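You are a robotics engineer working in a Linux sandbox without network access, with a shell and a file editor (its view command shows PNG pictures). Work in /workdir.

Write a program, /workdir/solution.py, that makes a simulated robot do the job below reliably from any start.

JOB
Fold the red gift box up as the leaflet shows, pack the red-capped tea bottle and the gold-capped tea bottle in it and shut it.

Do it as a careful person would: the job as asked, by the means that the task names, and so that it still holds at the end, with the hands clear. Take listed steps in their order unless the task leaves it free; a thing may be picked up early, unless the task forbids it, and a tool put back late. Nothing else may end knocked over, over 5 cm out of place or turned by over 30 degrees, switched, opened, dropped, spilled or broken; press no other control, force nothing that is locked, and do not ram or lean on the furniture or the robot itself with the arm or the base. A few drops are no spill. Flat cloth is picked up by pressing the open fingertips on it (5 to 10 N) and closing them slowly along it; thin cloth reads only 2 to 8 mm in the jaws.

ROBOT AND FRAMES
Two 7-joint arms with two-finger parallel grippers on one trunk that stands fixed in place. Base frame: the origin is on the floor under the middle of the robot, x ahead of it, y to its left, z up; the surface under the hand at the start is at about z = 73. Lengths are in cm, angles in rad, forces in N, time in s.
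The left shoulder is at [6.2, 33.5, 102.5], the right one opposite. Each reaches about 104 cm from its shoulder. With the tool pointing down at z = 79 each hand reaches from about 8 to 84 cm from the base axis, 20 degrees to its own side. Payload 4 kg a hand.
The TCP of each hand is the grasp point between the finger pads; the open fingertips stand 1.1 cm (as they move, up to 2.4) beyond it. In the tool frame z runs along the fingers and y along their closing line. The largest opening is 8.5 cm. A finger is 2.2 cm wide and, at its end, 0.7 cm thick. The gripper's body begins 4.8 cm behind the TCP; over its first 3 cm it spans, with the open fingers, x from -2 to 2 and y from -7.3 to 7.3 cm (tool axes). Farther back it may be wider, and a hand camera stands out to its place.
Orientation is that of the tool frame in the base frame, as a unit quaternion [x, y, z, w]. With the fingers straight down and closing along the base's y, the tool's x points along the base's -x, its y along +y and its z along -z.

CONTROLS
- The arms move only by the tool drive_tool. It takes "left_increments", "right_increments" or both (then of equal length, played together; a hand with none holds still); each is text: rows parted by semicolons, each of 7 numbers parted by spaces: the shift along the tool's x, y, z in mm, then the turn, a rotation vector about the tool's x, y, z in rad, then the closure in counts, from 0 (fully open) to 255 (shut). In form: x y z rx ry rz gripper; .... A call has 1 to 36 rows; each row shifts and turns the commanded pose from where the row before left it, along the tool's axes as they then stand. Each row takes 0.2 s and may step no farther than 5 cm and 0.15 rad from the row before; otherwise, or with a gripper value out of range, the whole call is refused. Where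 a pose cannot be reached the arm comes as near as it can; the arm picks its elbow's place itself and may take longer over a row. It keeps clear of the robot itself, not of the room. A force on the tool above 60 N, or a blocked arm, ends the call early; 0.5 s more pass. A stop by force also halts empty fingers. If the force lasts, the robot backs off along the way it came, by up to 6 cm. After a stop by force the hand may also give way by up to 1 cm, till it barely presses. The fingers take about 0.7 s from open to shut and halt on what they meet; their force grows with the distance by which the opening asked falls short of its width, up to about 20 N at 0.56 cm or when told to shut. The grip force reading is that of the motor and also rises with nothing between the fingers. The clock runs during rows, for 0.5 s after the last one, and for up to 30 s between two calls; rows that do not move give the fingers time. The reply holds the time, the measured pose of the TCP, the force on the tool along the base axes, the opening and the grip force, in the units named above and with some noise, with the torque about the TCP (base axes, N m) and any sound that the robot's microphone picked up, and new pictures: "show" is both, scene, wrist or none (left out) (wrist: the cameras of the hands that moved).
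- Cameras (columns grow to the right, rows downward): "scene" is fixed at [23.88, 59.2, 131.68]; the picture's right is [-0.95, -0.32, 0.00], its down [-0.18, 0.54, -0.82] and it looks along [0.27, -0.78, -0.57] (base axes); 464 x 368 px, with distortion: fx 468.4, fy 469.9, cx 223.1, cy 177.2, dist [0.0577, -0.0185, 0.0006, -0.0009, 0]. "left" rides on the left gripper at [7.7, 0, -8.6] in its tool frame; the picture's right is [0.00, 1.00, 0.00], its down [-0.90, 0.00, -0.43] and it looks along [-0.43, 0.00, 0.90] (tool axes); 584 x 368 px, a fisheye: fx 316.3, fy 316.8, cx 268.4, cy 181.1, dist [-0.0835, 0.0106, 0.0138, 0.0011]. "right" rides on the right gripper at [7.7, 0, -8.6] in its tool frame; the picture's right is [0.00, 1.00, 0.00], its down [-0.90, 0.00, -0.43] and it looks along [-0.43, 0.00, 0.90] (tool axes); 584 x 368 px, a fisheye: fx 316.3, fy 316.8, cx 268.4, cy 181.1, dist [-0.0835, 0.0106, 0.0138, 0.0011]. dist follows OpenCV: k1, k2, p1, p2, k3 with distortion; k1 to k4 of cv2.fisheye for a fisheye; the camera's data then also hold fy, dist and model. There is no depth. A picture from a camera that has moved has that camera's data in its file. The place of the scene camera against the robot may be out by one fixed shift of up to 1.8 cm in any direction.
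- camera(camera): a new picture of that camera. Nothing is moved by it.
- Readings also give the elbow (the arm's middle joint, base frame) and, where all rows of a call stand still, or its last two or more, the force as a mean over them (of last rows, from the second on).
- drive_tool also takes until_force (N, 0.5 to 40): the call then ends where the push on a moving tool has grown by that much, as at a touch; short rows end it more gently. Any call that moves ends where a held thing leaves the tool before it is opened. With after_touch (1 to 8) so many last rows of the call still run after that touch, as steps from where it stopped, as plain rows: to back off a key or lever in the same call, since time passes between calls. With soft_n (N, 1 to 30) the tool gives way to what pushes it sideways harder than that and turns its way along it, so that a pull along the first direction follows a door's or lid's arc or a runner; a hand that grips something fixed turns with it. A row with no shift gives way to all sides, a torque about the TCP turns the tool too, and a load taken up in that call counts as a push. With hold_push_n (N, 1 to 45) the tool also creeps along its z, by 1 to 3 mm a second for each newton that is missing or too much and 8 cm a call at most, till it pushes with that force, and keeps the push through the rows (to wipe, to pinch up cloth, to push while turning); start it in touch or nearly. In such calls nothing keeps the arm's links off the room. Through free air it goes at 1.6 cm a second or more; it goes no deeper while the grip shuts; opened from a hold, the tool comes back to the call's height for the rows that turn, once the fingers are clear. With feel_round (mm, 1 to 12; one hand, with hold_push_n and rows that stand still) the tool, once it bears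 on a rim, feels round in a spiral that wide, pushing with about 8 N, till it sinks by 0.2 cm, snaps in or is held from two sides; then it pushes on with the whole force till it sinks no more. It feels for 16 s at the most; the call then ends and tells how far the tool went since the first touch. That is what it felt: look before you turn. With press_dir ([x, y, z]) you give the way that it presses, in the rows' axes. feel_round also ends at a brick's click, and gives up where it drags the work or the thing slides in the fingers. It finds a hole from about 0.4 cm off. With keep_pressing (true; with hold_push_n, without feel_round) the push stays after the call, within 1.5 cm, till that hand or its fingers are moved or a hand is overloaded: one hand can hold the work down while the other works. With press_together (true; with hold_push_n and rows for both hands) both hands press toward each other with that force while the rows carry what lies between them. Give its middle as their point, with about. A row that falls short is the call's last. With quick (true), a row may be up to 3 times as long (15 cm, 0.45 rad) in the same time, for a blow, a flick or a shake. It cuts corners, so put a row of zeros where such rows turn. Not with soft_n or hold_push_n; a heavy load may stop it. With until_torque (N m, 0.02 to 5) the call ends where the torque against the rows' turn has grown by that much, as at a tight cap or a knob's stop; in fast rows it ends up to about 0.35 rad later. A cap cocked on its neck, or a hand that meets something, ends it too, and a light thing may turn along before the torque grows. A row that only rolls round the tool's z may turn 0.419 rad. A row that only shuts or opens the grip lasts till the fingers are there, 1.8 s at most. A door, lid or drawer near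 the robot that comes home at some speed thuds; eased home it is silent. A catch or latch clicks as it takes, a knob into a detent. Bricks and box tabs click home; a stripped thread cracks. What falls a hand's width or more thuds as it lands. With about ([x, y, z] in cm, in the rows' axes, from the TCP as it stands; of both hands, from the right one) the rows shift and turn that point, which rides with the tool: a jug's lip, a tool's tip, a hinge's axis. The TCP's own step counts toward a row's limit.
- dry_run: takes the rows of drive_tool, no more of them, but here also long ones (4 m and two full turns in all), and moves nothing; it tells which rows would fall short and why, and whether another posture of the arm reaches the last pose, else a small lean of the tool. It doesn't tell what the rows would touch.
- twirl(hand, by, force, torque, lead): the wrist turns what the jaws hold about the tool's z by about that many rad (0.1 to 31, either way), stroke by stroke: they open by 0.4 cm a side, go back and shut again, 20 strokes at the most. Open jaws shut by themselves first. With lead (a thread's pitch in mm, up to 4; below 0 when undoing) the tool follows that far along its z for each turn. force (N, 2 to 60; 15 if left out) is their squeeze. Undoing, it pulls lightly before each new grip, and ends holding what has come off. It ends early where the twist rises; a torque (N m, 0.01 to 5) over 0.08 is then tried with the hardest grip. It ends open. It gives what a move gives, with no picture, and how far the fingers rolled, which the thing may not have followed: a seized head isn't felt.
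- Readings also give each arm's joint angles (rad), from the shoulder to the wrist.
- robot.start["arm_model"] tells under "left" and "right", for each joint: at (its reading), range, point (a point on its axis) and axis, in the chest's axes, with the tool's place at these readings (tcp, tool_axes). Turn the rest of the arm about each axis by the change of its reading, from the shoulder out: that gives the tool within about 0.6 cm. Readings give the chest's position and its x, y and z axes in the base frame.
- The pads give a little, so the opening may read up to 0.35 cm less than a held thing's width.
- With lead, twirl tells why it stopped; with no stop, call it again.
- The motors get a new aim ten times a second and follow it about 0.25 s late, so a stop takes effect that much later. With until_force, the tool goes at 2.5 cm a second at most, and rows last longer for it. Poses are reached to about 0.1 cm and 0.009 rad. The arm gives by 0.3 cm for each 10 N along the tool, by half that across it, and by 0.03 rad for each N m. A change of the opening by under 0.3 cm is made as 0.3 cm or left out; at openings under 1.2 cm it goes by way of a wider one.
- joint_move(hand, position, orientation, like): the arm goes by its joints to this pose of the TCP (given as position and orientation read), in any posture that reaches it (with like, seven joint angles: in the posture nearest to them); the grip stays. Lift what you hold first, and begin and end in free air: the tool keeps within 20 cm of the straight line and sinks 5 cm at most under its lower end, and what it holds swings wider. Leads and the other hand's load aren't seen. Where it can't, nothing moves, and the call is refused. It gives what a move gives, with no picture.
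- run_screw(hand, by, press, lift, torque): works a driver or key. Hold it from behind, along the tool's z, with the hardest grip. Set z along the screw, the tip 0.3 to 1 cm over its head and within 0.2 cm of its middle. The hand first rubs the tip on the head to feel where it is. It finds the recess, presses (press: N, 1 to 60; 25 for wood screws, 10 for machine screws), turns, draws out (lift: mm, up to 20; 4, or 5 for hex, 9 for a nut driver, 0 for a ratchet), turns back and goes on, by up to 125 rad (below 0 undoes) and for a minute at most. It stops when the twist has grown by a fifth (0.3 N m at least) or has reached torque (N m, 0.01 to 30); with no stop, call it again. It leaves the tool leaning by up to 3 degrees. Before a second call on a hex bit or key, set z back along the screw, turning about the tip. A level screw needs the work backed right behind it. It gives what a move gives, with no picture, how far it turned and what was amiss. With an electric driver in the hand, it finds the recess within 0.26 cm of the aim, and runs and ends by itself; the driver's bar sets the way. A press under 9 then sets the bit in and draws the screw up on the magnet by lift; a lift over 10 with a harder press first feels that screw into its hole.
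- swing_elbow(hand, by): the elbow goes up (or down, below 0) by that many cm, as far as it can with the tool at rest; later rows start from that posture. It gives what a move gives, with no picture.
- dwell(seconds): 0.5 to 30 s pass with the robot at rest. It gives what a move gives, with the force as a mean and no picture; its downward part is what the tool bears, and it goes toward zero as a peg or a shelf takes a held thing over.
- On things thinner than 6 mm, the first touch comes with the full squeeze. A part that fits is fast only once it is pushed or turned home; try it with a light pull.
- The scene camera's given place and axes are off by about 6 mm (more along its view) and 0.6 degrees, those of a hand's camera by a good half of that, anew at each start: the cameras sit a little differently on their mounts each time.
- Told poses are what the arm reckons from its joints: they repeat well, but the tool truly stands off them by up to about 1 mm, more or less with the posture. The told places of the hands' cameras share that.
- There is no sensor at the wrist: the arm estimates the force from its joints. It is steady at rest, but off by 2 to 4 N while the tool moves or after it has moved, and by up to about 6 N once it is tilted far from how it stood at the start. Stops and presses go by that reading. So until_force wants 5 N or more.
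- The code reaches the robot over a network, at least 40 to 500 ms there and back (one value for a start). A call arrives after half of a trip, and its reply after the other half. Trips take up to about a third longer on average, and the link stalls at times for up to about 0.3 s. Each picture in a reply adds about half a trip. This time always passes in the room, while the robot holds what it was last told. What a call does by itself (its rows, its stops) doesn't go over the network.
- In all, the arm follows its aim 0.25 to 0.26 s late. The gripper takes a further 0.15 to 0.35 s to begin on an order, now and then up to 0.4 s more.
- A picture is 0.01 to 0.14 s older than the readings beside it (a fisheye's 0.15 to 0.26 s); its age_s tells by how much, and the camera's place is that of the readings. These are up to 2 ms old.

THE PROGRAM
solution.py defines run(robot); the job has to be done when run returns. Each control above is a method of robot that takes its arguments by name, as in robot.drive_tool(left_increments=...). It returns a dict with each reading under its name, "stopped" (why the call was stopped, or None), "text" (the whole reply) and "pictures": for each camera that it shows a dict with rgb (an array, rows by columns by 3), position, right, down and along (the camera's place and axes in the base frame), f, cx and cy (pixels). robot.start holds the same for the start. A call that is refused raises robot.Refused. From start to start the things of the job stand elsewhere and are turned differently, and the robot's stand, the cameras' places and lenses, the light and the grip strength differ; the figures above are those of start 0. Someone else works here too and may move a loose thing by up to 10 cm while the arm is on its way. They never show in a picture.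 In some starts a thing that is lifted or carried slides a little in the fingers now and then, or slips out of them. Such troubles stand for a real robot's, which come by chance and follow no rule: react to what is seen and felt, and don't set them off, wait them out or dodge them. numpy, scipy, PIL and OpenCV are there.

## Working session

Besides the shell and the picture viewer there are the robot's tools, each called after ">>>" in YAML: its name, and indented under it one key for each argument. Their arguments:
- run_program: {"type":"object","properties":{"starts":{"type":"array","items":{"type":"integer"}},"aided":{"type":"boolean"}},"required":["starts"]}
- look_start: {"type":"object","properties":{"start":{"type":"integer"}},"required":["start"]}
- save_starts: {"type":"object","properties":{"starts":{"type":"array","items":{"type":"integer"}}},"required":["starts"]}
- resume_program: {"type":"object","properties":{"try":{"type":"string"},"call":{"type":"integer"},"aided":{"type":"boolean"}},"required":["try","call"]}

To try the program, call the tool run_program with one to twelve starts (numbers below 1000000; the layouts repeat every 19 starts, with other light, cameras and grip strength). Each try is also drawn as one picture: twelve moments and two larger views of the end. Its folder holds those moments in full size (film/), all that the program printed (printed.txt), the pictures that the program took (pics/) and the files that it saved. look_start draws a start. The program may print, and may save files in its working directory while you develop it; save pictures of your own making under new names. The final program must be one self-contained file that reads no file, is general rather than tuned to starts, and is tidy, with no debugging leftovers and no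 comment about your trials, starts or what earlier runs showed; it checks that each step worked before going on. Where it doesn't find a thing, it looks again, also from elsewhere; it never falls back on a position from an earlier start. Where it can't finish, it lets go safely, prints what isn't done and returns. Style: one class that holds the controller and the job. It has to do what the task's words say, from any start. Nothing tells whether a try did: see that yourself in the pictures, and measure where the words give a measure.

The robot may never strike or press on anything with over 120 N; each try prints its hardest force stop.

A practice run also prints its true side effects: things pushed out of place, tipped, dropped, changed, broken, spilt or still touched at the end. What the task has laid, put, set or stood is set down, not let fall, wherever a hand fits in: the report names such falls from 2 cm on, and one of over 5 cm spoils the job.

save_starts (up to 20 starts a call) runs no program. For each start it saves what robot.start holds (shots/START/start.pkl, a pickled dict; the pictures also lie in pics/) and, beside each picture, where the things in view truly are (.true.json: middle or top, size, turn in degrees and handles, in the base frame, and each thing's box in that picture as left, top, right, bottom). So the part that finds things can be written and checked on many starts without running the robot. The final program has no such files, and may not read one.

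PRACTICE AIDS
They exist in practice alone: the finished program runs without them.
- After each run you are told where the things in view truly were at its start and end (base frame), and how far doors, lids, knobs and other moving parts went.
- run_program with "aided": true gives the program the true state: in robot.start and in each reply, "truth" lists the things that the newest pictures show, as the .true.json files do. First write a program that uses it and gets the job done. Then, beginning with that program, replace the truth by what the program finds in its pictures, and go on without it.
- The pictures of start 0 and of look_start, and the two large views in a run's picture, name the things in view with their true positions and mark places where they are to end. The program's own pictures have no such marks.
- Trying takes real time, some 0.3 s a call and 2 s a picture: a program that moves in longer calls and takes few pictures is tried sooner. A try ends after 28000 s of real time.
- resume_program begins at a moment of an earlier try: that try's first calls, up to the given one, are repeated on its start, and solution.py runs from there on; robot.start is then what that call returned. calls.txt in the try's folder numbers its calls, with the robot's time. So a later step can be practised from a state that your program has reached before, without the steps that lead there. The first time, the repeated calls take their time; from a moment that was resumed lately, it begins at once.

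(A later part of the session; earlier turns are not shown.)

```bash
cd /workdir; ls; ls src dev; wc -l src/*.py; cat src/c_see.py
```

```text
__pycache__
dev
pics
runs
shots
solution.py
src
start0
dev:
c_see_old.py
cam.py
crease.py
data.py
e1.py
job.py
job_v1.py
kin.py
last.sh
lay.py
lib0.py
mk.sh
mont.py
post.py
r.py
sim.py
smoke.py
st_back.pkl
sub.py
sum.py
t1.py
t2.py
t3.py
vt.py
z_dev_truth.py

src:
a_head.py
b_arm.py
c_see.py
d_fold.py
e_bottle.py
f_job.py
r.py
z_dev.py
  232 src/a_head.py
  130 src/b_arm.py
  265 src/c_see.py
  377 src/d_fold.py
  119 src/e_bottle.py
  101 src/f_job.py
   12 src/r.py
   79 src/z_dev.py
 1315 total
    # ------------------------------------------------------------------ pictures

    def views(self):
        """The newest pictures, with maps of what their pixels show; `card` is -1 off the card and 0 where unsure."""
        views = []
        for hand, picture in self.readings['pictures'].items():
            view = SimpleNamespace(hand=hand, lens=picture, position=np.array(picture['position'], float),
                                   axes=np.array([picture[axis] for axis in ('right', 'down', 'along')], float))
            red, green, blue = cv2.split(cv2.GaussianBlur(np.asarray(picture['rgb'], np.float32), (0, 0), .7) + 1)
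            card = (np.maximum(green, blue) < .56 * red) & (red > 35)
            hidden = cv2.dilate((~card & (red < 66)).astype(np.uint8), np.ones((5, 5))) & ~card | self.fingertips(view)
            view.known = 1. - hidden
            view.card, view.redness = view.known * (2. * card - 1), red - 1.35 * green
            view.small = cv2.resize(view.card, None, fx=.5, fy=.5, interpolation=cv2.INTER_AREA)
            middle = self.project(view, CELLS[60:110:2, 50:230:2])
            greener, bluer = (hue - np.median(sample(hue, middle)[sample(view.card, middle) < -.9])
                              for hue in (np.log(green / red), np.log(blue / green)))
            view.colours = {'red': 1. * card, 'tea': ramp(greener, .03, .12) * ramp(bluer, -.03, -.14),
                            'gold': ramp(bluer, -.25, -.4) * ramp(np.abs(greener + .08), .24, .16),
                            'table': 1. * (np.abs(greener) < .1) * (np.abs(bluer) < .12)}
            view.colours['other'] = (1 - view.colours['table']) * ~card
            views.append(view)
        return views

    def fingertips(self, view):
        """The mask of a camera's own fingertips, which are not black like the rest of the gripper."""
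        (position, turn), opening = self.pose(view.hand), self.opening(view.hand)
        corners = grid([-1.3, 1.3], opening / 2 + np.array([-.2, 1.5]), overhang(opening) + np.array([-5, .2]))
        return np.any([self.hull(view, position + corners * [1, side, 1] @ turn.T) for side in (-1, 1)], axis=0)

    def hull(self, view, points):
        """The mask that a convex thing with these corners covers."""
        corners = cv2.convexHull(self.project(view, points.reshape(-1, 3)).astype(np.int32))
        return cv2.fillConvexPoly(np.zeros(np.shape(view.lens['rgb'])[:2], np.uint8), corners, 1)

    def project(self, view, points, mounts=None):
        """The pixels at which a fisheye view shows points of the base frame."""
        mount, lens = (mounts or self.mounts)[view.hand], view.lens
        axes = cv2.Rodrigues(mount[3:])[0] @ view.axes
        x, y, z = np.moveaxis((points - view.position) @ axes.T + mount[:3], -1, 0)
        radius = np.hypot(x, y) + 1e-9
        angle = np.minimum(np.arctan2(radius, z), 1.4)
        scale = angle * np.polyval([*lens['dist'][::-1], 1], angle ** 2) / radius
        return np.stack([lens['cx'] + lens['f'] * scale * x, lens['cy'] + lens['fy'] * scale * y], axis=-1)

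    # ------------------------------------------------------------------ finding the box

    def state(self, angles=()):
        """The box's place and hinge angles in one array, with some of the angles replaced."""
        return np.array([*self.place, *{**self.folds, **dict(angles)}.values()], float)

    def model(self, state):
        return self.to_base(outlines(state[3:]), state[:3])

    def match(self, views, state):
        """How many more pixels of card than of other things the box's silhouette covers."""
        points = self.model(state)
        return sum(4 * view.small[silhouette(self.project(view, points) / 2 - .25, view.small.shape)].sum()
                   for view in views)

    def fit_place(self, views, state):
        return climb(lambda state: self.match(views, state), state, [3, 3, 8] + [0] * len(PANELS), 4)

    def fit_hinges(self, views, start, names):
        """Scan the named hinges, then adjust them together with the box's place; hidden ones keep their angles."""
        def score(state):
            return self.match(views, state) - 4 * np.abs(state - start)[3:].sum()

        steps = np.array([1, 1, 3] + [8 * (name in names) for name in PANELS])
        state = self.fit_place(views, start)[1]
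        for move in np.diag(steps)[3:][steps[3:] > 0]:
            state = max((state + count * move for count in range(-11, 12)), key=score)
        return climb(score, state, steps, 3)

    def find_edges(self, view, state, reach):
        """Which model points lie on the silhouette, their outward normals, and the card's edge along these."""
        pixels = self.project(view, self.model(state))
        along = np.vstack([np.roll(loop, -1, axis=0) - np.roll(loop, 1, axis=0) for loop in np.split(pixels, BREAKS)])
        normals = along[:, ::-1] * [1, -1] / (np.linalg.norm(along, axis=1, keepdims=True) + 1e-9)
        mask = silhouette(pixels, view.card.shape).astype(np.uint8)
        outward = sample(mask, pixels - 2 * normals) - sample(mask, pixels + 2 * normals)
        normals *= np.sign(outward)[:, None]
        lines = pixels[:, None] + np.linspace(-reach, reach, 21)[:, None] * normals[:, None]
        card, redness = sample(view.card, lines), sample(view.redness, lines)
        inner, outer = redness[:, :1], redness[:, -1:]
        shifts = 2.1 * reach * (ramp(redness, outer, np.maximum(inner, outer + 1)).mean(axis=1) - .5)
        found = (np.abs(outward) > .9) & (card[:, 0] > .9) & (card[:, -1] < -.9)
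        return found, normals[found], (pixels + shifts[:, None] * normals)[found]

    def refine(self, views, state, calibrate=False):
        """Fit the silhouette to the card's edges and take that state over; can also correct the cameras' mounts."""
        guess = np.concatenate([state, *self.mounts.values()])
        spread = np.concatenate([[2, 2, 5, 0], np.where(np.abs(state[4:]) > 10, 3., 0),
                                 np.tile(np.repeat([.35, .006], 3), 2) * calibrate])
        scales = np.diag(spread)[spread > 0]

        def unpack(change):
            state, *mounts = np.split(guess + change @ scales, [-12, -6])
            return state, dict(zip(SIDE, mounts))

        def errors(change, edges):
            state, mounts = unpack(change)
            points = self.model(state)
            return np.concatenate([change] + [
                ((self.project(view, points[found], mounts) - pixels) * normals).sum(axis=1) / .8
                for view, (found, normals, pixels) in zip(views, edges)])

        change = np.zeros(len(scales))
        for reach in (9, 6, 3.5, 3.5):
            edges = [self.find_edges(view, state, reach) for view in views]
            change = least_squares(errors, change, args=(edges,), loss='soft_l1', max_nfev=6).x
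            state, self.mounts = unpack(change)
        self.place, self.folds = state[:3], dict(zip(PANELS, state[3:]))

    def agreement(self, views):
        """The share of the box's visible silhouette that lies along an edge of the card."""
        points, on_edge, visible = self.model(self.state()), 0, 1
        for view in views:
            pixels = self.project(view, points)
            rim = distance_transform_edt(silhouette(pixels, view.card.shape))
            on_edge += self.find_edges(view, self.state(), 3.5)[0].sum()
            visible += ((sample(rim, pixels) < 1.5) & (sample(view.known, pixels) > .9)).sum()
        return on_edge / visible

    def locate(self, views, expected):
        """Find the box's place and angles, starting both from the angles expected and from those that it had."""
        starts = [self.state(expected), self.state()] if expected else [self.state()]
        self.refine(views, max((self.fit_hinges(views, start, expected) for start in starts), key=SCORE)[1])

    def search(self, views):
        """Find the box anywhere before the robot."""
        starts = grid([36, 52], [-12, 12], range(0, 360, 45)).reshape(-1, 3)
        self.refine(views, max((self.fit_place(views, np.array([*place, *self.folds.values()])) for place in starts),
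                               key=SCORE)[1])

    def check_unmoved(self, views):
        score, state = self.fit_place(views, self.state())
        shift = np.linalg.norm(self.model(state) - self.model(self.state()), axis=1).mean()
        if shift > .9 and score > 1.012 * self.match(views, self.state()):
            raise RuntimeError('the box has moved')

    # ------------------------------------------------------------------ finding the table and the bottles

    def map_table(self, views):
        """Find the table's near edge, the leaflet's stand, and how much room there is round each cell of the table."""
        pixels = [self.project(view, CELLS) for view in views]
        card = np.array([sample(view.card, seen) for view, seen in zip(views, pixels)])
        bare = np.array([sample(view.colours['table'] * view.known, seen) for view, seen in zip(views, pixels)])
        x, y = CELLS[:, 0, 0], CELLS[0, :, 1]
        share = bare.sum(axis=0) @ (np.abs(y) < 45) / ((card < -.5).sum(axis=0) @ (np.abs(y) < 45) + 50)
        self.near = x[np.argmax(share > .45)]
        free = cv2.medianBlur((np.maximum(bare, card).max(axis=0) > .5).astype(np.uint8), 5)
        self.far = x[np.argmax((x > self.near + 30) & (free[:, np.abs(y) < 25].mean(axis=1) < .7) | (x == x[-1]))]
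        for bottle in self.bottles.values():
            free[np.linalg.norm(CELLS[..., :2] - bottle[:2], axis=-1) < 8] = 1
        self.room = .5 * distance_transform_edt(free)

    def parking_spot(self, name):
        """A free spot for a bottle, to the side of where the box is worked on."""
        wanted = [63, 45 * np.sign(self.bottles[name][1])]
        cost = np.linalg.norm(CELLS[..., :2] - wanted, axis=-1) + 5 * np.maximum(6 - self.room, 0)
        return CELLS.reshape(-1, 3)[cost.argmin(), :2]

    def bottle_scores(self, name, views, poses):
        """How well the colours of cap, tea and body fit a bottle at each of the poses, from 0 to 1."""
        scores = 1.
        for colour, part, unseen in ((name, CAP, 0), ('tea', TEA, 0), ('other', BODY, .8)):
            points, normals = bottle_points(poses, part)
            hits, weights = 2 * unseen, 2
            for view in views:
                pixels, sight = self.project(view, points), view.position - points
                weight = ramp((sight * normals).sum(axis=-1) / np.linalg.norm(sight, axis=-1), .1, .7)
                weight *= sample(view.known, pixels)
                hits += (weight * sample(view.colours[colour], pixels)).sum(axis=1)
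                weights += weight.sum(axis=1)
            scores *= hits / weights
        return scores

    def fit_bottle(self, name, views, centre, reach, lying):
        """The best score and pose of a standing or lying bottle within reach of a centre."""
        for view in views:
            for other in self.bottles.keys() - {name}:
                view.colours['tea'] *= 1 - self.hull(view, bottle_points(self.bottles[other][None], TEA)[0])
        steps, headings = np.arange(-reach, reach + .1, 1.5 if lying else 1), range(0, 360 if lying else 1, 15)
        poses = grid(centre[0] + steps, centre[1] + steps, [90 * lying], headings).reshape(-1, 4)
        poses = poses[(poses[:, 0] > PLATFORM) & (poses[:, 0] < 90)]
        scores = np.concatenate([self.bottle_scores(name, views, part) for part in np.array_split(poses, 8)])
        fine = np.linspace(-1.2, 1.2, 17)
        poses = poses[scores.argmax()] + grid(fine, fine, [0], 8 * fine[::2] if lying else [0]).reshape(-1, 4)
        scores = self.bottle_scores(name, views, poses)
        return scores.max(), poses[scores >= .97 * scores.max()].mean(axis=0)

    def find_bottle(self, name, views, centre=(55, 0), reach=55):
        """Note the pose of a bottle, if it is seen within reach of a centre; tells whether it was."""
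        score, pose = self.fit_bottle(name, views, centre, reach, lying=False)
        if score < .35:
            score, pose = max((score, pose), self.fit_bottle(name, views, centre, reach, lying=True), key=SCORE)
        if score > .2:
            self.bottles[name] = pose
        return score > .2

    # ------------------------------------------------------------------ looking

    def take(self, keys):
        """Pictures from keys high over the table."""
        self.rise(keys)
        self.straighten(keys)
        self.drive({hand: [key] for hand, key in keys.items()}, still=1, show='wrist', exact=False)
        return self.views()

    def lookouts(self, ahead=6., turn=0, hands=SIDE):
        target = self.to_base([0, ahead, 3])
        eyes = {'left': target + [-8, 24, 40], 'right': target + [2, -24, 40]}
        return {hand: viewpoint(eyes[hand], target, turn * SIDE[hand] - 90) for hand in hands}

    def look(self, expected=(), hands=SIDE):
        """Locate the box; where its outline doesn't fit, search for it and look again, also from another side."""
        loops = np.split(outlines(self.state(expected)[3:]), BREAKS)
        ahead = max([6] + [loop[:, 1].mean() / 2 + 1 for name, loop in zip(PANELS, loops) if name in expected])
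        folds = self.folds
        for turn in (0, 0, 120):
            views = self.take(self.lookouts(ahead, turn, hands))
            self.locate(views, expected)
            if self.agreement(views) > .45:
                return views
            self.folds = folds
            self.search(views)
            self.folds = folds
        raise RuntimeError('the box is not found in the shape that it should have')

    def approach(self, paths):
        """Bring hands over the box, and make sure that it is still where it was seen."""
        self.drive(paths, still=1, show='wrist')
        self.check_unmoved(self.views())

    def watch(self, hand):
        """The same check, by the camera of a hand that waits."""
        self.note(self.robot.camera(camera=hand))
        self.check_unmoved(self.views())

    def seek_bottle(self, name):
        for keys in (side_viewpoints(52), self.lookouts(), side_viewpoints(62), side_viewpoints(38),
                     self.lookouts(turn=120)):
            if self.find_bottle(name, self.take(keys)):
                return
        raise RuntimeError(f'the {name}-capped bottle is not found')

    def survey(self):
        """Find the flat blank, correct the cameras by it, and find the bottles and the free room on the table."""
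        self.rise({hand: gripping(lifted(key, 33)) for hand, key in self.goal.items()})
        self.straighten(self.lookouts())
        for _ in range(3):
            pairs = [self.take(self.lookouts())]
            self.search(pairs[0])
            pairs += [self.look(), self.take(self.lookouts(turn=120)), self.take(side_viewpoints(52))]
            views = sum(pairs, [])
            self.refine(views, self.state(), calibrate=True)
            if min(map(self.agreement, pairs)) > .45:
                break
            self.mounts = {hand: np.zeros(6) for hand in SIDE}
        for name in ('gold', 'red'):
            if not self.find_bottle(name, views):
                self.seek_bottle(name)
        self.map_table(views)
```

```bash
cd /workdir; cat src/a_head.py src/b_arm.py
```

```text
"""Fold the red gift box, pack the two tea bottles in it and shut it.

Lengths are in cm and angles in degrees. Work on the box is planned in the box frame: its origin lies on the table
under the middle of the box's bottom, u runs to the right along the front wall, v towards the lid and z up.
A key is a goal for one hand: (place of the TCP, rotation of the tool, closure), in the base frame.
"""
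import re
from operator import itemgetter
from types import SimpleNamespace

import cv2
import numpy as np
from scipy.ndimage import distance_transform_edt, map_coordinates
from scipy.optimize import least_squares
from scipy.spatial.transform import Rotation

X, Y, Z = np.eye(3)
SCORE = itemgetter(0)
SIDE = {'left': -1, 'right': 1}                 # each hand works the end of the box that has its name
OTHER = {'left': 'right', 'right': 'left'}
TABLE = 73.
PLATFORM = 17.5                                 # the card has to stay ahead of the robot's platform
SHOULDER = {'left': (6.2, 33.5), 'right': (6.2, -33.5)}
POSTURE = [-.2, .4, -.4, 1.5, .15, 1.3, -.5]    # elbow up, wrist not flipped
CAMERA = np.array([7.7, 0, -8.6])               # in the tool frame
OPEN = 8.5
MOST_ROWS = 36
BOARD = .28
MID = BOARD / 2
LOCKED = ('outer wall', 'wall top', 'inner wall', 'back ear', 'front ear')
CAP_HEIGHT, CAP_WIDTH, BOTTLE_HEIGHT, BOTTLE_RADIUS = 14.2, 4., 15., 2.85


def unit(vector):
    return np.asarray(vector, float) / np.linalg.norm(vector)


def rot(axis, angle):
    return cv2.Rodrigues(unit(axis) * np.radians(angle))[0]


def wrap(angle):
    return (angle + 180) % 360 - 180


def lean(angle, u, v):
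    """Direction of fingers that lean from straight down by the angle, their tips towards (u, v)."""
    return unit([u, v, 0]) * np.sin(np.radians(angle)) - Z * np.cos(np.radians(angle))


def tilt(u, v):
    """Direction of the fingers of a hand that stands off by (u, v) for each cm of its height."""
    return unit([-u, -v, -1])


def aim(heading, fingers=-Z):
    """Rotation of the tool: its camera side turned from +v by the heading, then leaned onto the fingers' direction."""
    upright = rot(Z, heading) @ np.column_stack([Y, X, -Z])
    axis = np.cross(-Z, fingers)
    if np.linalg.norm(axis) < 1e-9:
        return upright
    return rot(axis, np.degrees(np.arccos(-unit(fingers)[2]))) @ upright


def between(hand, start, end, share):
    """The key part of the way from one to another. The wrist rolls the way that avoids its stop."""
    middle = 30 * SIDE[hand] - 90
    headings = []
    for _, turn, _ in (start, end):
        x = aim(0, turn[:, 2]).T @ turn[:, 0]
        headings.append(middle + wrap(np.degrees(np.arctan2(-x[1], x[0])) - middle))
    weights = np.array([1 - share, share])
    return weights @ [start[0], end[0]], aim(weights @ headings, weights @ [start[1][:, 2], end[1][:, 2]]), end[2]


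def closure(opening):
    return int(np.clip(round(255 * (1 - opening / OPEN)), 0, 255))


def overhang(opening):
    """How far the fingertips stand beyond the TCP."""
    return np.sqrt(5.75 ** 2 - (opening / 2 - .56) ** 2) - 3.3


def depth(turn, direction, opening=0):
    """How far the corners of the fingertips reach beyond their middle in a direction."""
    corners = np.array([[1.1, opening / 2 + .72, 0], [.7, opening / 2 + 1.3, -.55]])
    along = turn.T @ direction
    return max(corners @ [abs(along[0]), abs(along[1]), along[2]])


def raised(key, height):
    return key[0] + height * Z, key[1], key[2]


def lifted(key, height):
    """The key, raised if need be to a height over the table."""
    return raised(key, max(0., TABLE + height - key[0][2]))


def gripping(key, opening=0):
    return key[0], key[1], closure(opening)


def viewpoint(eye, target, heading=-90):
    """The key that puts the hand's camera at the eye and the target where the fingers don't hide it."""
    turn = aim(heading, unit(np.subtract(target, eye))) @ rot(Y, 14.4)
    return eye - turn @ CAMERA, turn, closure(0)


def side_viewpoints(x):
    """Keys from which each hand's camera overlooks its side of the table."""
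    return {hand: viewpoint(np.array([x, -33 * side, TABLE + 51]), [x + 10, -38 * side, TABLE])
            for hand, side in SIDE.items()}


def trace(corners):
    """Points along a flat outline, about a centimetre apart."""
    corners = np.array([(u, v, MID) for u, v in corners])
    return np.vstack([np.linspace(start, end, int(np.linalg.norm(end - start)) + 1, endpoint=False)
                      for start, end in zip(corners, np.roll(corners, -1, axis=0))])


def make_panels():
    """The flat blank, as name: (parent, point on the hinge, hinge axis, outline)."""
    def whole(half):
        return half + [(-u, v) for u, v in half[::-1]]

    panels = {
        'bottom': (None, (0, 0), X, whole([(9.62, -6.7), (9.62, 6.7)])),
        'front wall': ('bottom', (0, -6.7), -X, whole([(9.3, -13.35), (9.3, -6.7)])),
        'back wall': ('bottom', (0, 6.7), X, whole([(9.3, 6.7), (9.3, 13.4)])),
        'lid': ('back wall', (0, 13.4), X, whole([(8.5, 13.4), (8.5, 26.45)])),
        'tuck': ('lid', (0, 26.45), X, whole([(7.95, 26.45), (7.95, 31.2), (7.5, 32.1), (6.6, 32.5)]))}
    ear = [(9.3, 7.05), (15.2, 7.1), (15.5, 7.4), (15.5, 11.6), (13.3, 13), (9.3, 13.2)]
    for end, side in SIDE.items():
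        for name, parent, outline in (
                ('outer wall', 'bottom', [(9.62, -6.75), (16.33, -6.75), (16.33, 6.75), (9.62, 6.75)]),
                ('wall top', end + ' outer wall', [(16.33, -6.4), (17.02, -6.4), (17.02, 6.4), (16.33, 6.4)]),
                ('inner wall', end + ' wall top', [(17.02, -6.4), (23.55, -6.1), (23.55, 6.1), (17.02, 6.4)]),
                ('back ear', 'back wall', ear),
                ('front ear', 'front wall', [(u, -v) for u, v in ear]),
                ('wing', 'lid', [(8.5, 13.7), (10, 14.1), (12.4, 16.4), (14.1, 19.2), (14.1, 23.8), (8.5, 25.9)])):
            outline = [(side * u, v) for u, v in outline]
            panels[f'{end} {name}'] = (parent, outline[0], -side * Y, outline)
    return {name: (parent, np.array([*pivot, MID]), axis, trace(outline))
            for name, (parent, pivot, axis, outline) in panels.items()}


PANELS = make_panels()
BREAKS = np.cumsum([len(outline) for *_, outline in PANELS.values()])[:-1]


def swing(pivot, axis, angle, point, normal=-Z):
    """A point and a normal, turned about a hinge."""
    turn = rot(axis, angle)
    return pivot + turn @ np.subtract(point, pivot), turn @ normal


def folded(panel, angles, point, normal=-Z):
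    """Where a point of the flat blank and its normal go when the panel, its parent and so on turn by the angles."""
    for angle in angles:
        panel, pivot, axis, _ = PANELS[panel]
        point, normal = swing(pivot, axis, angle, point, normal)
    return point, normal


def outlines(angles):
    """The outlines of the panels in the box frame, with the hinges at these angles."""
    frames, result = {None: (np.eye(3), np.zeros(3))}, []
    for angle, (name, (parent, pivot, axis, outline)) in zip(angles, PANELS.items()):
        (turn, shift), fold = frames[parent], rot(axis, angle)
        turn, shift = frames[name] = turn @ fold, shift + turn @ (pivot - fold @ pivot)
        result.append(outline @ turn.T + shift)
    return np.vstack(result)


def silhouette(pixels, shape):
    """The mask that the panels cover, from the pixels of their outlines."""
    mask = np.zeros(shape, np.uint8)
    for loop in np.split(np.round(16 * pixels).astype(np.int32), BREAKS):
        cv2.fillPoly(mask, [loop], 1, shift=4)
    return mask > 0


def climb(score, state, steps, levels):
    """Hill-climb a score along each coordinate, with ever smaller steps; returns the best score and its state."""
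    best = score(state)
    for scale in .5 ** np.arange(levels):
        moves, before = np.diag(scale * np.asarray(steps, float))[np.flatnonzero(steps)], None
        while best != before:
            before = best
            for move in moves:
                best, state = max((best, state), *[(score(trial), trial) for trial in (state + move, state - move)],
                                  key=SCORE)
    return best, state


def sample(image, pixels):
    """An image's values at pixels, 0 beyond its border."""
    return map_coordinates(image, [pixels[..., 1], pixels[..., 0]], output=float, order=1)


def ramp(values, zero, one):
    return np.clip((values - zero) / (one - zero), 0, 1)


def grid(*axes):
    """All combinations of the values along the axes."""
    return np.stack(np.meshgrid(*axes, indexing='ij'), axis=-1).astype(float)


def rings(*sections):
    """Points round an upright bottle, from its middle, and their normals; a section is (radius, height, slope)."""
    turns = Rotation.from_rotvec(np.outer(np.linspace(0, 2 * np.pi, 12, endpoint=False), Z))
    return (np.vstack([turns.apply([radius, 0, height - BOTTLE_HEIGHT / 2]) for radius, height, _ in sections]),
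            np.vstack([turns.apply(rot(Y, -slope) @ X) for *_, slope in sections]))


def bottle_points(poses, part):
    """A part's points and normals for bottles at poses: x and y of the middle, tilt (0 or 90) and heading."""
    turns = Rotation.from_euler('yz', poses[:, 2:], degrees=True).inv().as_matrix()
    middles = np.column_stack([poses[:, :2], TABLE + np.where(poses[:, 2], BOTTLE_RADIUS, BOTTLE_HEIGHT / 2)])
    return middles[:, None] + part[0] @ turns, part[1] @ turns


CAP = rings((1.8, 15, 90), (1.9, 13.6, 0))
TEA = rings((2.3, 12.2, 45), (2.7, 11.3, 25), (2.6, 1, 0))
BODY = rings(*[(2.6, height, 0) for height in (3, 5.5, 8)])
CELLS = grid(np.arange(10, 100, .5), np.arange(-70, 70, .5), [TABLE])[:, :, 0]


class GiftBoxPacker:
    """Moves the arms, finds the things and does the job. A step that goes wrong raises RuntimeError."""

    def __init__(self, robot):
        self.robot = robot
        self.readings = robot.start
        self.goal = {hand: (*self.pose(hand), closure(robot.start[hand + '_opening'])) for hand in SIDE}
        self.carrying = False
        self.clicks = 0
        self.place = np.array([48., 0., -90.])              # x, y and yaw of the box frame
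        self.folds = dict.fromkeys(PANELS, 0.)
        self.mounts = {hand: np.zeros(6) for hand in SIDE}  # shift and turn of each camera on its mount
        self.bottles = {}                                   # x, y, tilt and heading of each
        self.room = None                                    # free room round each cell of the table
        self.near = self.far = None                         # x of the table's edge and of the leaflet's stand

    # ------------------------------------------------------------------ the arms

    def pose(self, hand):
        turn = Rotation.from_quat(self.readings[hand + '_orientation']).as_matrix()
        return np.array(self.readings[hand + '_position'], float), turn

    def opening(self, hand):
        return self.readings[hand + '_opening']

    def force(self, hand):
        return np.array(self.readings[hand + '_contact_force'], float)

    def to_base(self, points, place=None):
        x, y, yaw = self.place if place is None else place
        return np.asarray(points, float) @ rot(Z, yaw).T + [x, y, TABLE]

    def key(self, tip, turn, opening=0, offset=(0, 0, 0), place=None):
        """The key that puts the middle of the fingertips, or a point that far off it, at a spot in the box frame."""
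        turn = rot(Z, (self.place if place is None else place)[2]) @ turn
        return self.to_base(tip, place) - turn @ (offset + overhang(opening) * Z), turn, closure(opening)

    def against(self, point, normal, turn, press=0.):
        """The key that sets the shut fingertips against a face."""
        return self.key(point + normal * (depth(turn, -normal) - press), turn)

    def move(self, hand, *keys, **options):
        self.drive({hand: keys}, **options)

    def drive(self, paths, step=4., turn=.14, still=0, **options):
        """Lead hands through their keys together, in rows of at most `step` cm and `turn` rad, then `still` rows."""
        rows = {hand: [self.goal[hand]] for hand in paths}
        for i in range(max(map(len, paths.values()))):
            legs = {hand: (rows[hand][-1], keys[min(i, len(keys) - 1)]) for hand, keys in paths.items()}
            count = 1
            for hand, (start, end) in legs.items():
                turns = Rotation.from_matrix([between(hand, start, end, share)[1] for share in np.linspace(0, 1, 9)])
                sweep = 8 * (turns[:-1].inv() * turns[1:]).magnitude().max()
                count = max(count, int(np.ceil(max(np.linalg.norm(end[0] - start[0]) / step, sweep / turn) - 1e-6)))
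            for hand, (start, end) in legs.items():
                rows[hand] += [between(hand, start, end, j / count) for j in range(1, count + 1)]
        self.play({hand: keys[1:] + keys[-1:] * still for hand, keys in rows.items()}, **options)

    def play(self, rows, show='none', exact=True, **options):
        """Send rows of keys as increments, and go on where a call ends early for a harmless reason."""
        count = max(map(len, rows.values()))
        increments = {}
        for hand, keys in rows.items():
            lines = []
            for (position, turn, _), key in zip([self.goal[hand], *keys], keys[:MOST_ROWS]):
                row = [*turn.T @ (key[0] - position) * 10, *Rotation.from_matrix(turn.T @ key[1]).as_rotvec()]
                lines.append(' '.join(f'{value:.5f}' for value in row) + f' {key[2]}')
            increments[hand + '_increments'] = '; '.join(lines)
        try:
            self.note(self.robot.drive_tool(show=show if count <= MOST_ROWS else 'none', **increments, **options))
        except self.robot.Refused as refusal:
            raise RuntimeError(f'a move was refused ({refusal})') from refusal
        stop = self.readings['stopped'] or ''
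        stopped = re.search(r'row (\d+)', stop)
        short = re.search(r'out of reach.*?row (\d+).*?short by ([\d.]+) cm and ([\d.]+) rad', self.readings['text'])
        done = int((stopped or short)[1]) if stopped or short else min(count, MOST_ROWS)
        self.goal.update({hand: keys[min(done, count) - 1] for hand, keys in rows.items()})
        self.resync(SIDE if stop else rows if short else ())
        if 'as was asked' in stop:
            return
        if 'left the tool' in stop and not self.carrying:       # card that springs off a finger counts as that, too
            done -= 1
        elif stop:
            raise RuntimeError(stop)
        elif short and exact and (float(short[2]) > 1 or float(short[3]) > .15):
            raise RuntimeError('a pose was out of reach')
        if done < count:
            self.drive({hand: keys[done:] for hand, keys in rows.items()}, show=show, exact=exact, **options)

    def note(self, readings):
        self.readings = readings
        self.clicks += ' '.join(re.findall(r'heard:.*', readings['text'])).count('click')

    def resync(self, hands):
        """After a stop, the robot counts increments from where the hands are."""
        self.goal.update({hand: (*self.pose(hand), self.goal[hand][2]) for hand in hands})

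    def wait(self, seconds):
        self.note(self.robot.dwell(seconds=seconds))

    def rise(self, keys):
        """Bring hands to keys high over the table, straight up at first."""
        self.drive({hand: [lifted(self.goal[hand], 24), key] for hand, key in keys.items()}, exact=False)

    def straighten(self, keys):
        """Take up keys in free air with the arms in their usual posture."""
        for hand, (position, turn, grip) in keys.items():
            for shift in (0 * X, 5 * X, 6 * Z, 8 * (X + Z)):
                try:
                    self.note(self.robot.joint_move(hand=hand, position=list(position + shift), like=POSTURE,
                                                    orientation=list(Rotation.from_matrix(turn).as_quat())))
                except self.robot.Refused:
                    continue
                self.goal[hand] = (position + shift, turn, grip)
                self.resync(SIDE if self.readings['stopped'] else ())
                break

    def withdraw(self):
        """Let go of what the fingers hold and take both hands back and up from the work."""
        paths = {}
        for hand, key in self.goal.items():
            if self.opening(hand) > .15:
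                key = gripping(key, OPEN if self.opening(hand) < 3 else self.opening(hand) + 2)
            back = (key[0] + 3 * (Z - key[1][:, 2]), *key[1:])
            paths[hand] = [key] * 7 + ([back, raised(back, 14)] if key[0][2] < TABLE + 20 else [])
        try:
            self.drive(paths, step=1.5, exact=False)
        except RuntimeError as trouble:
            print(f'The hands could not withdraw fully: {trouble}.')
```

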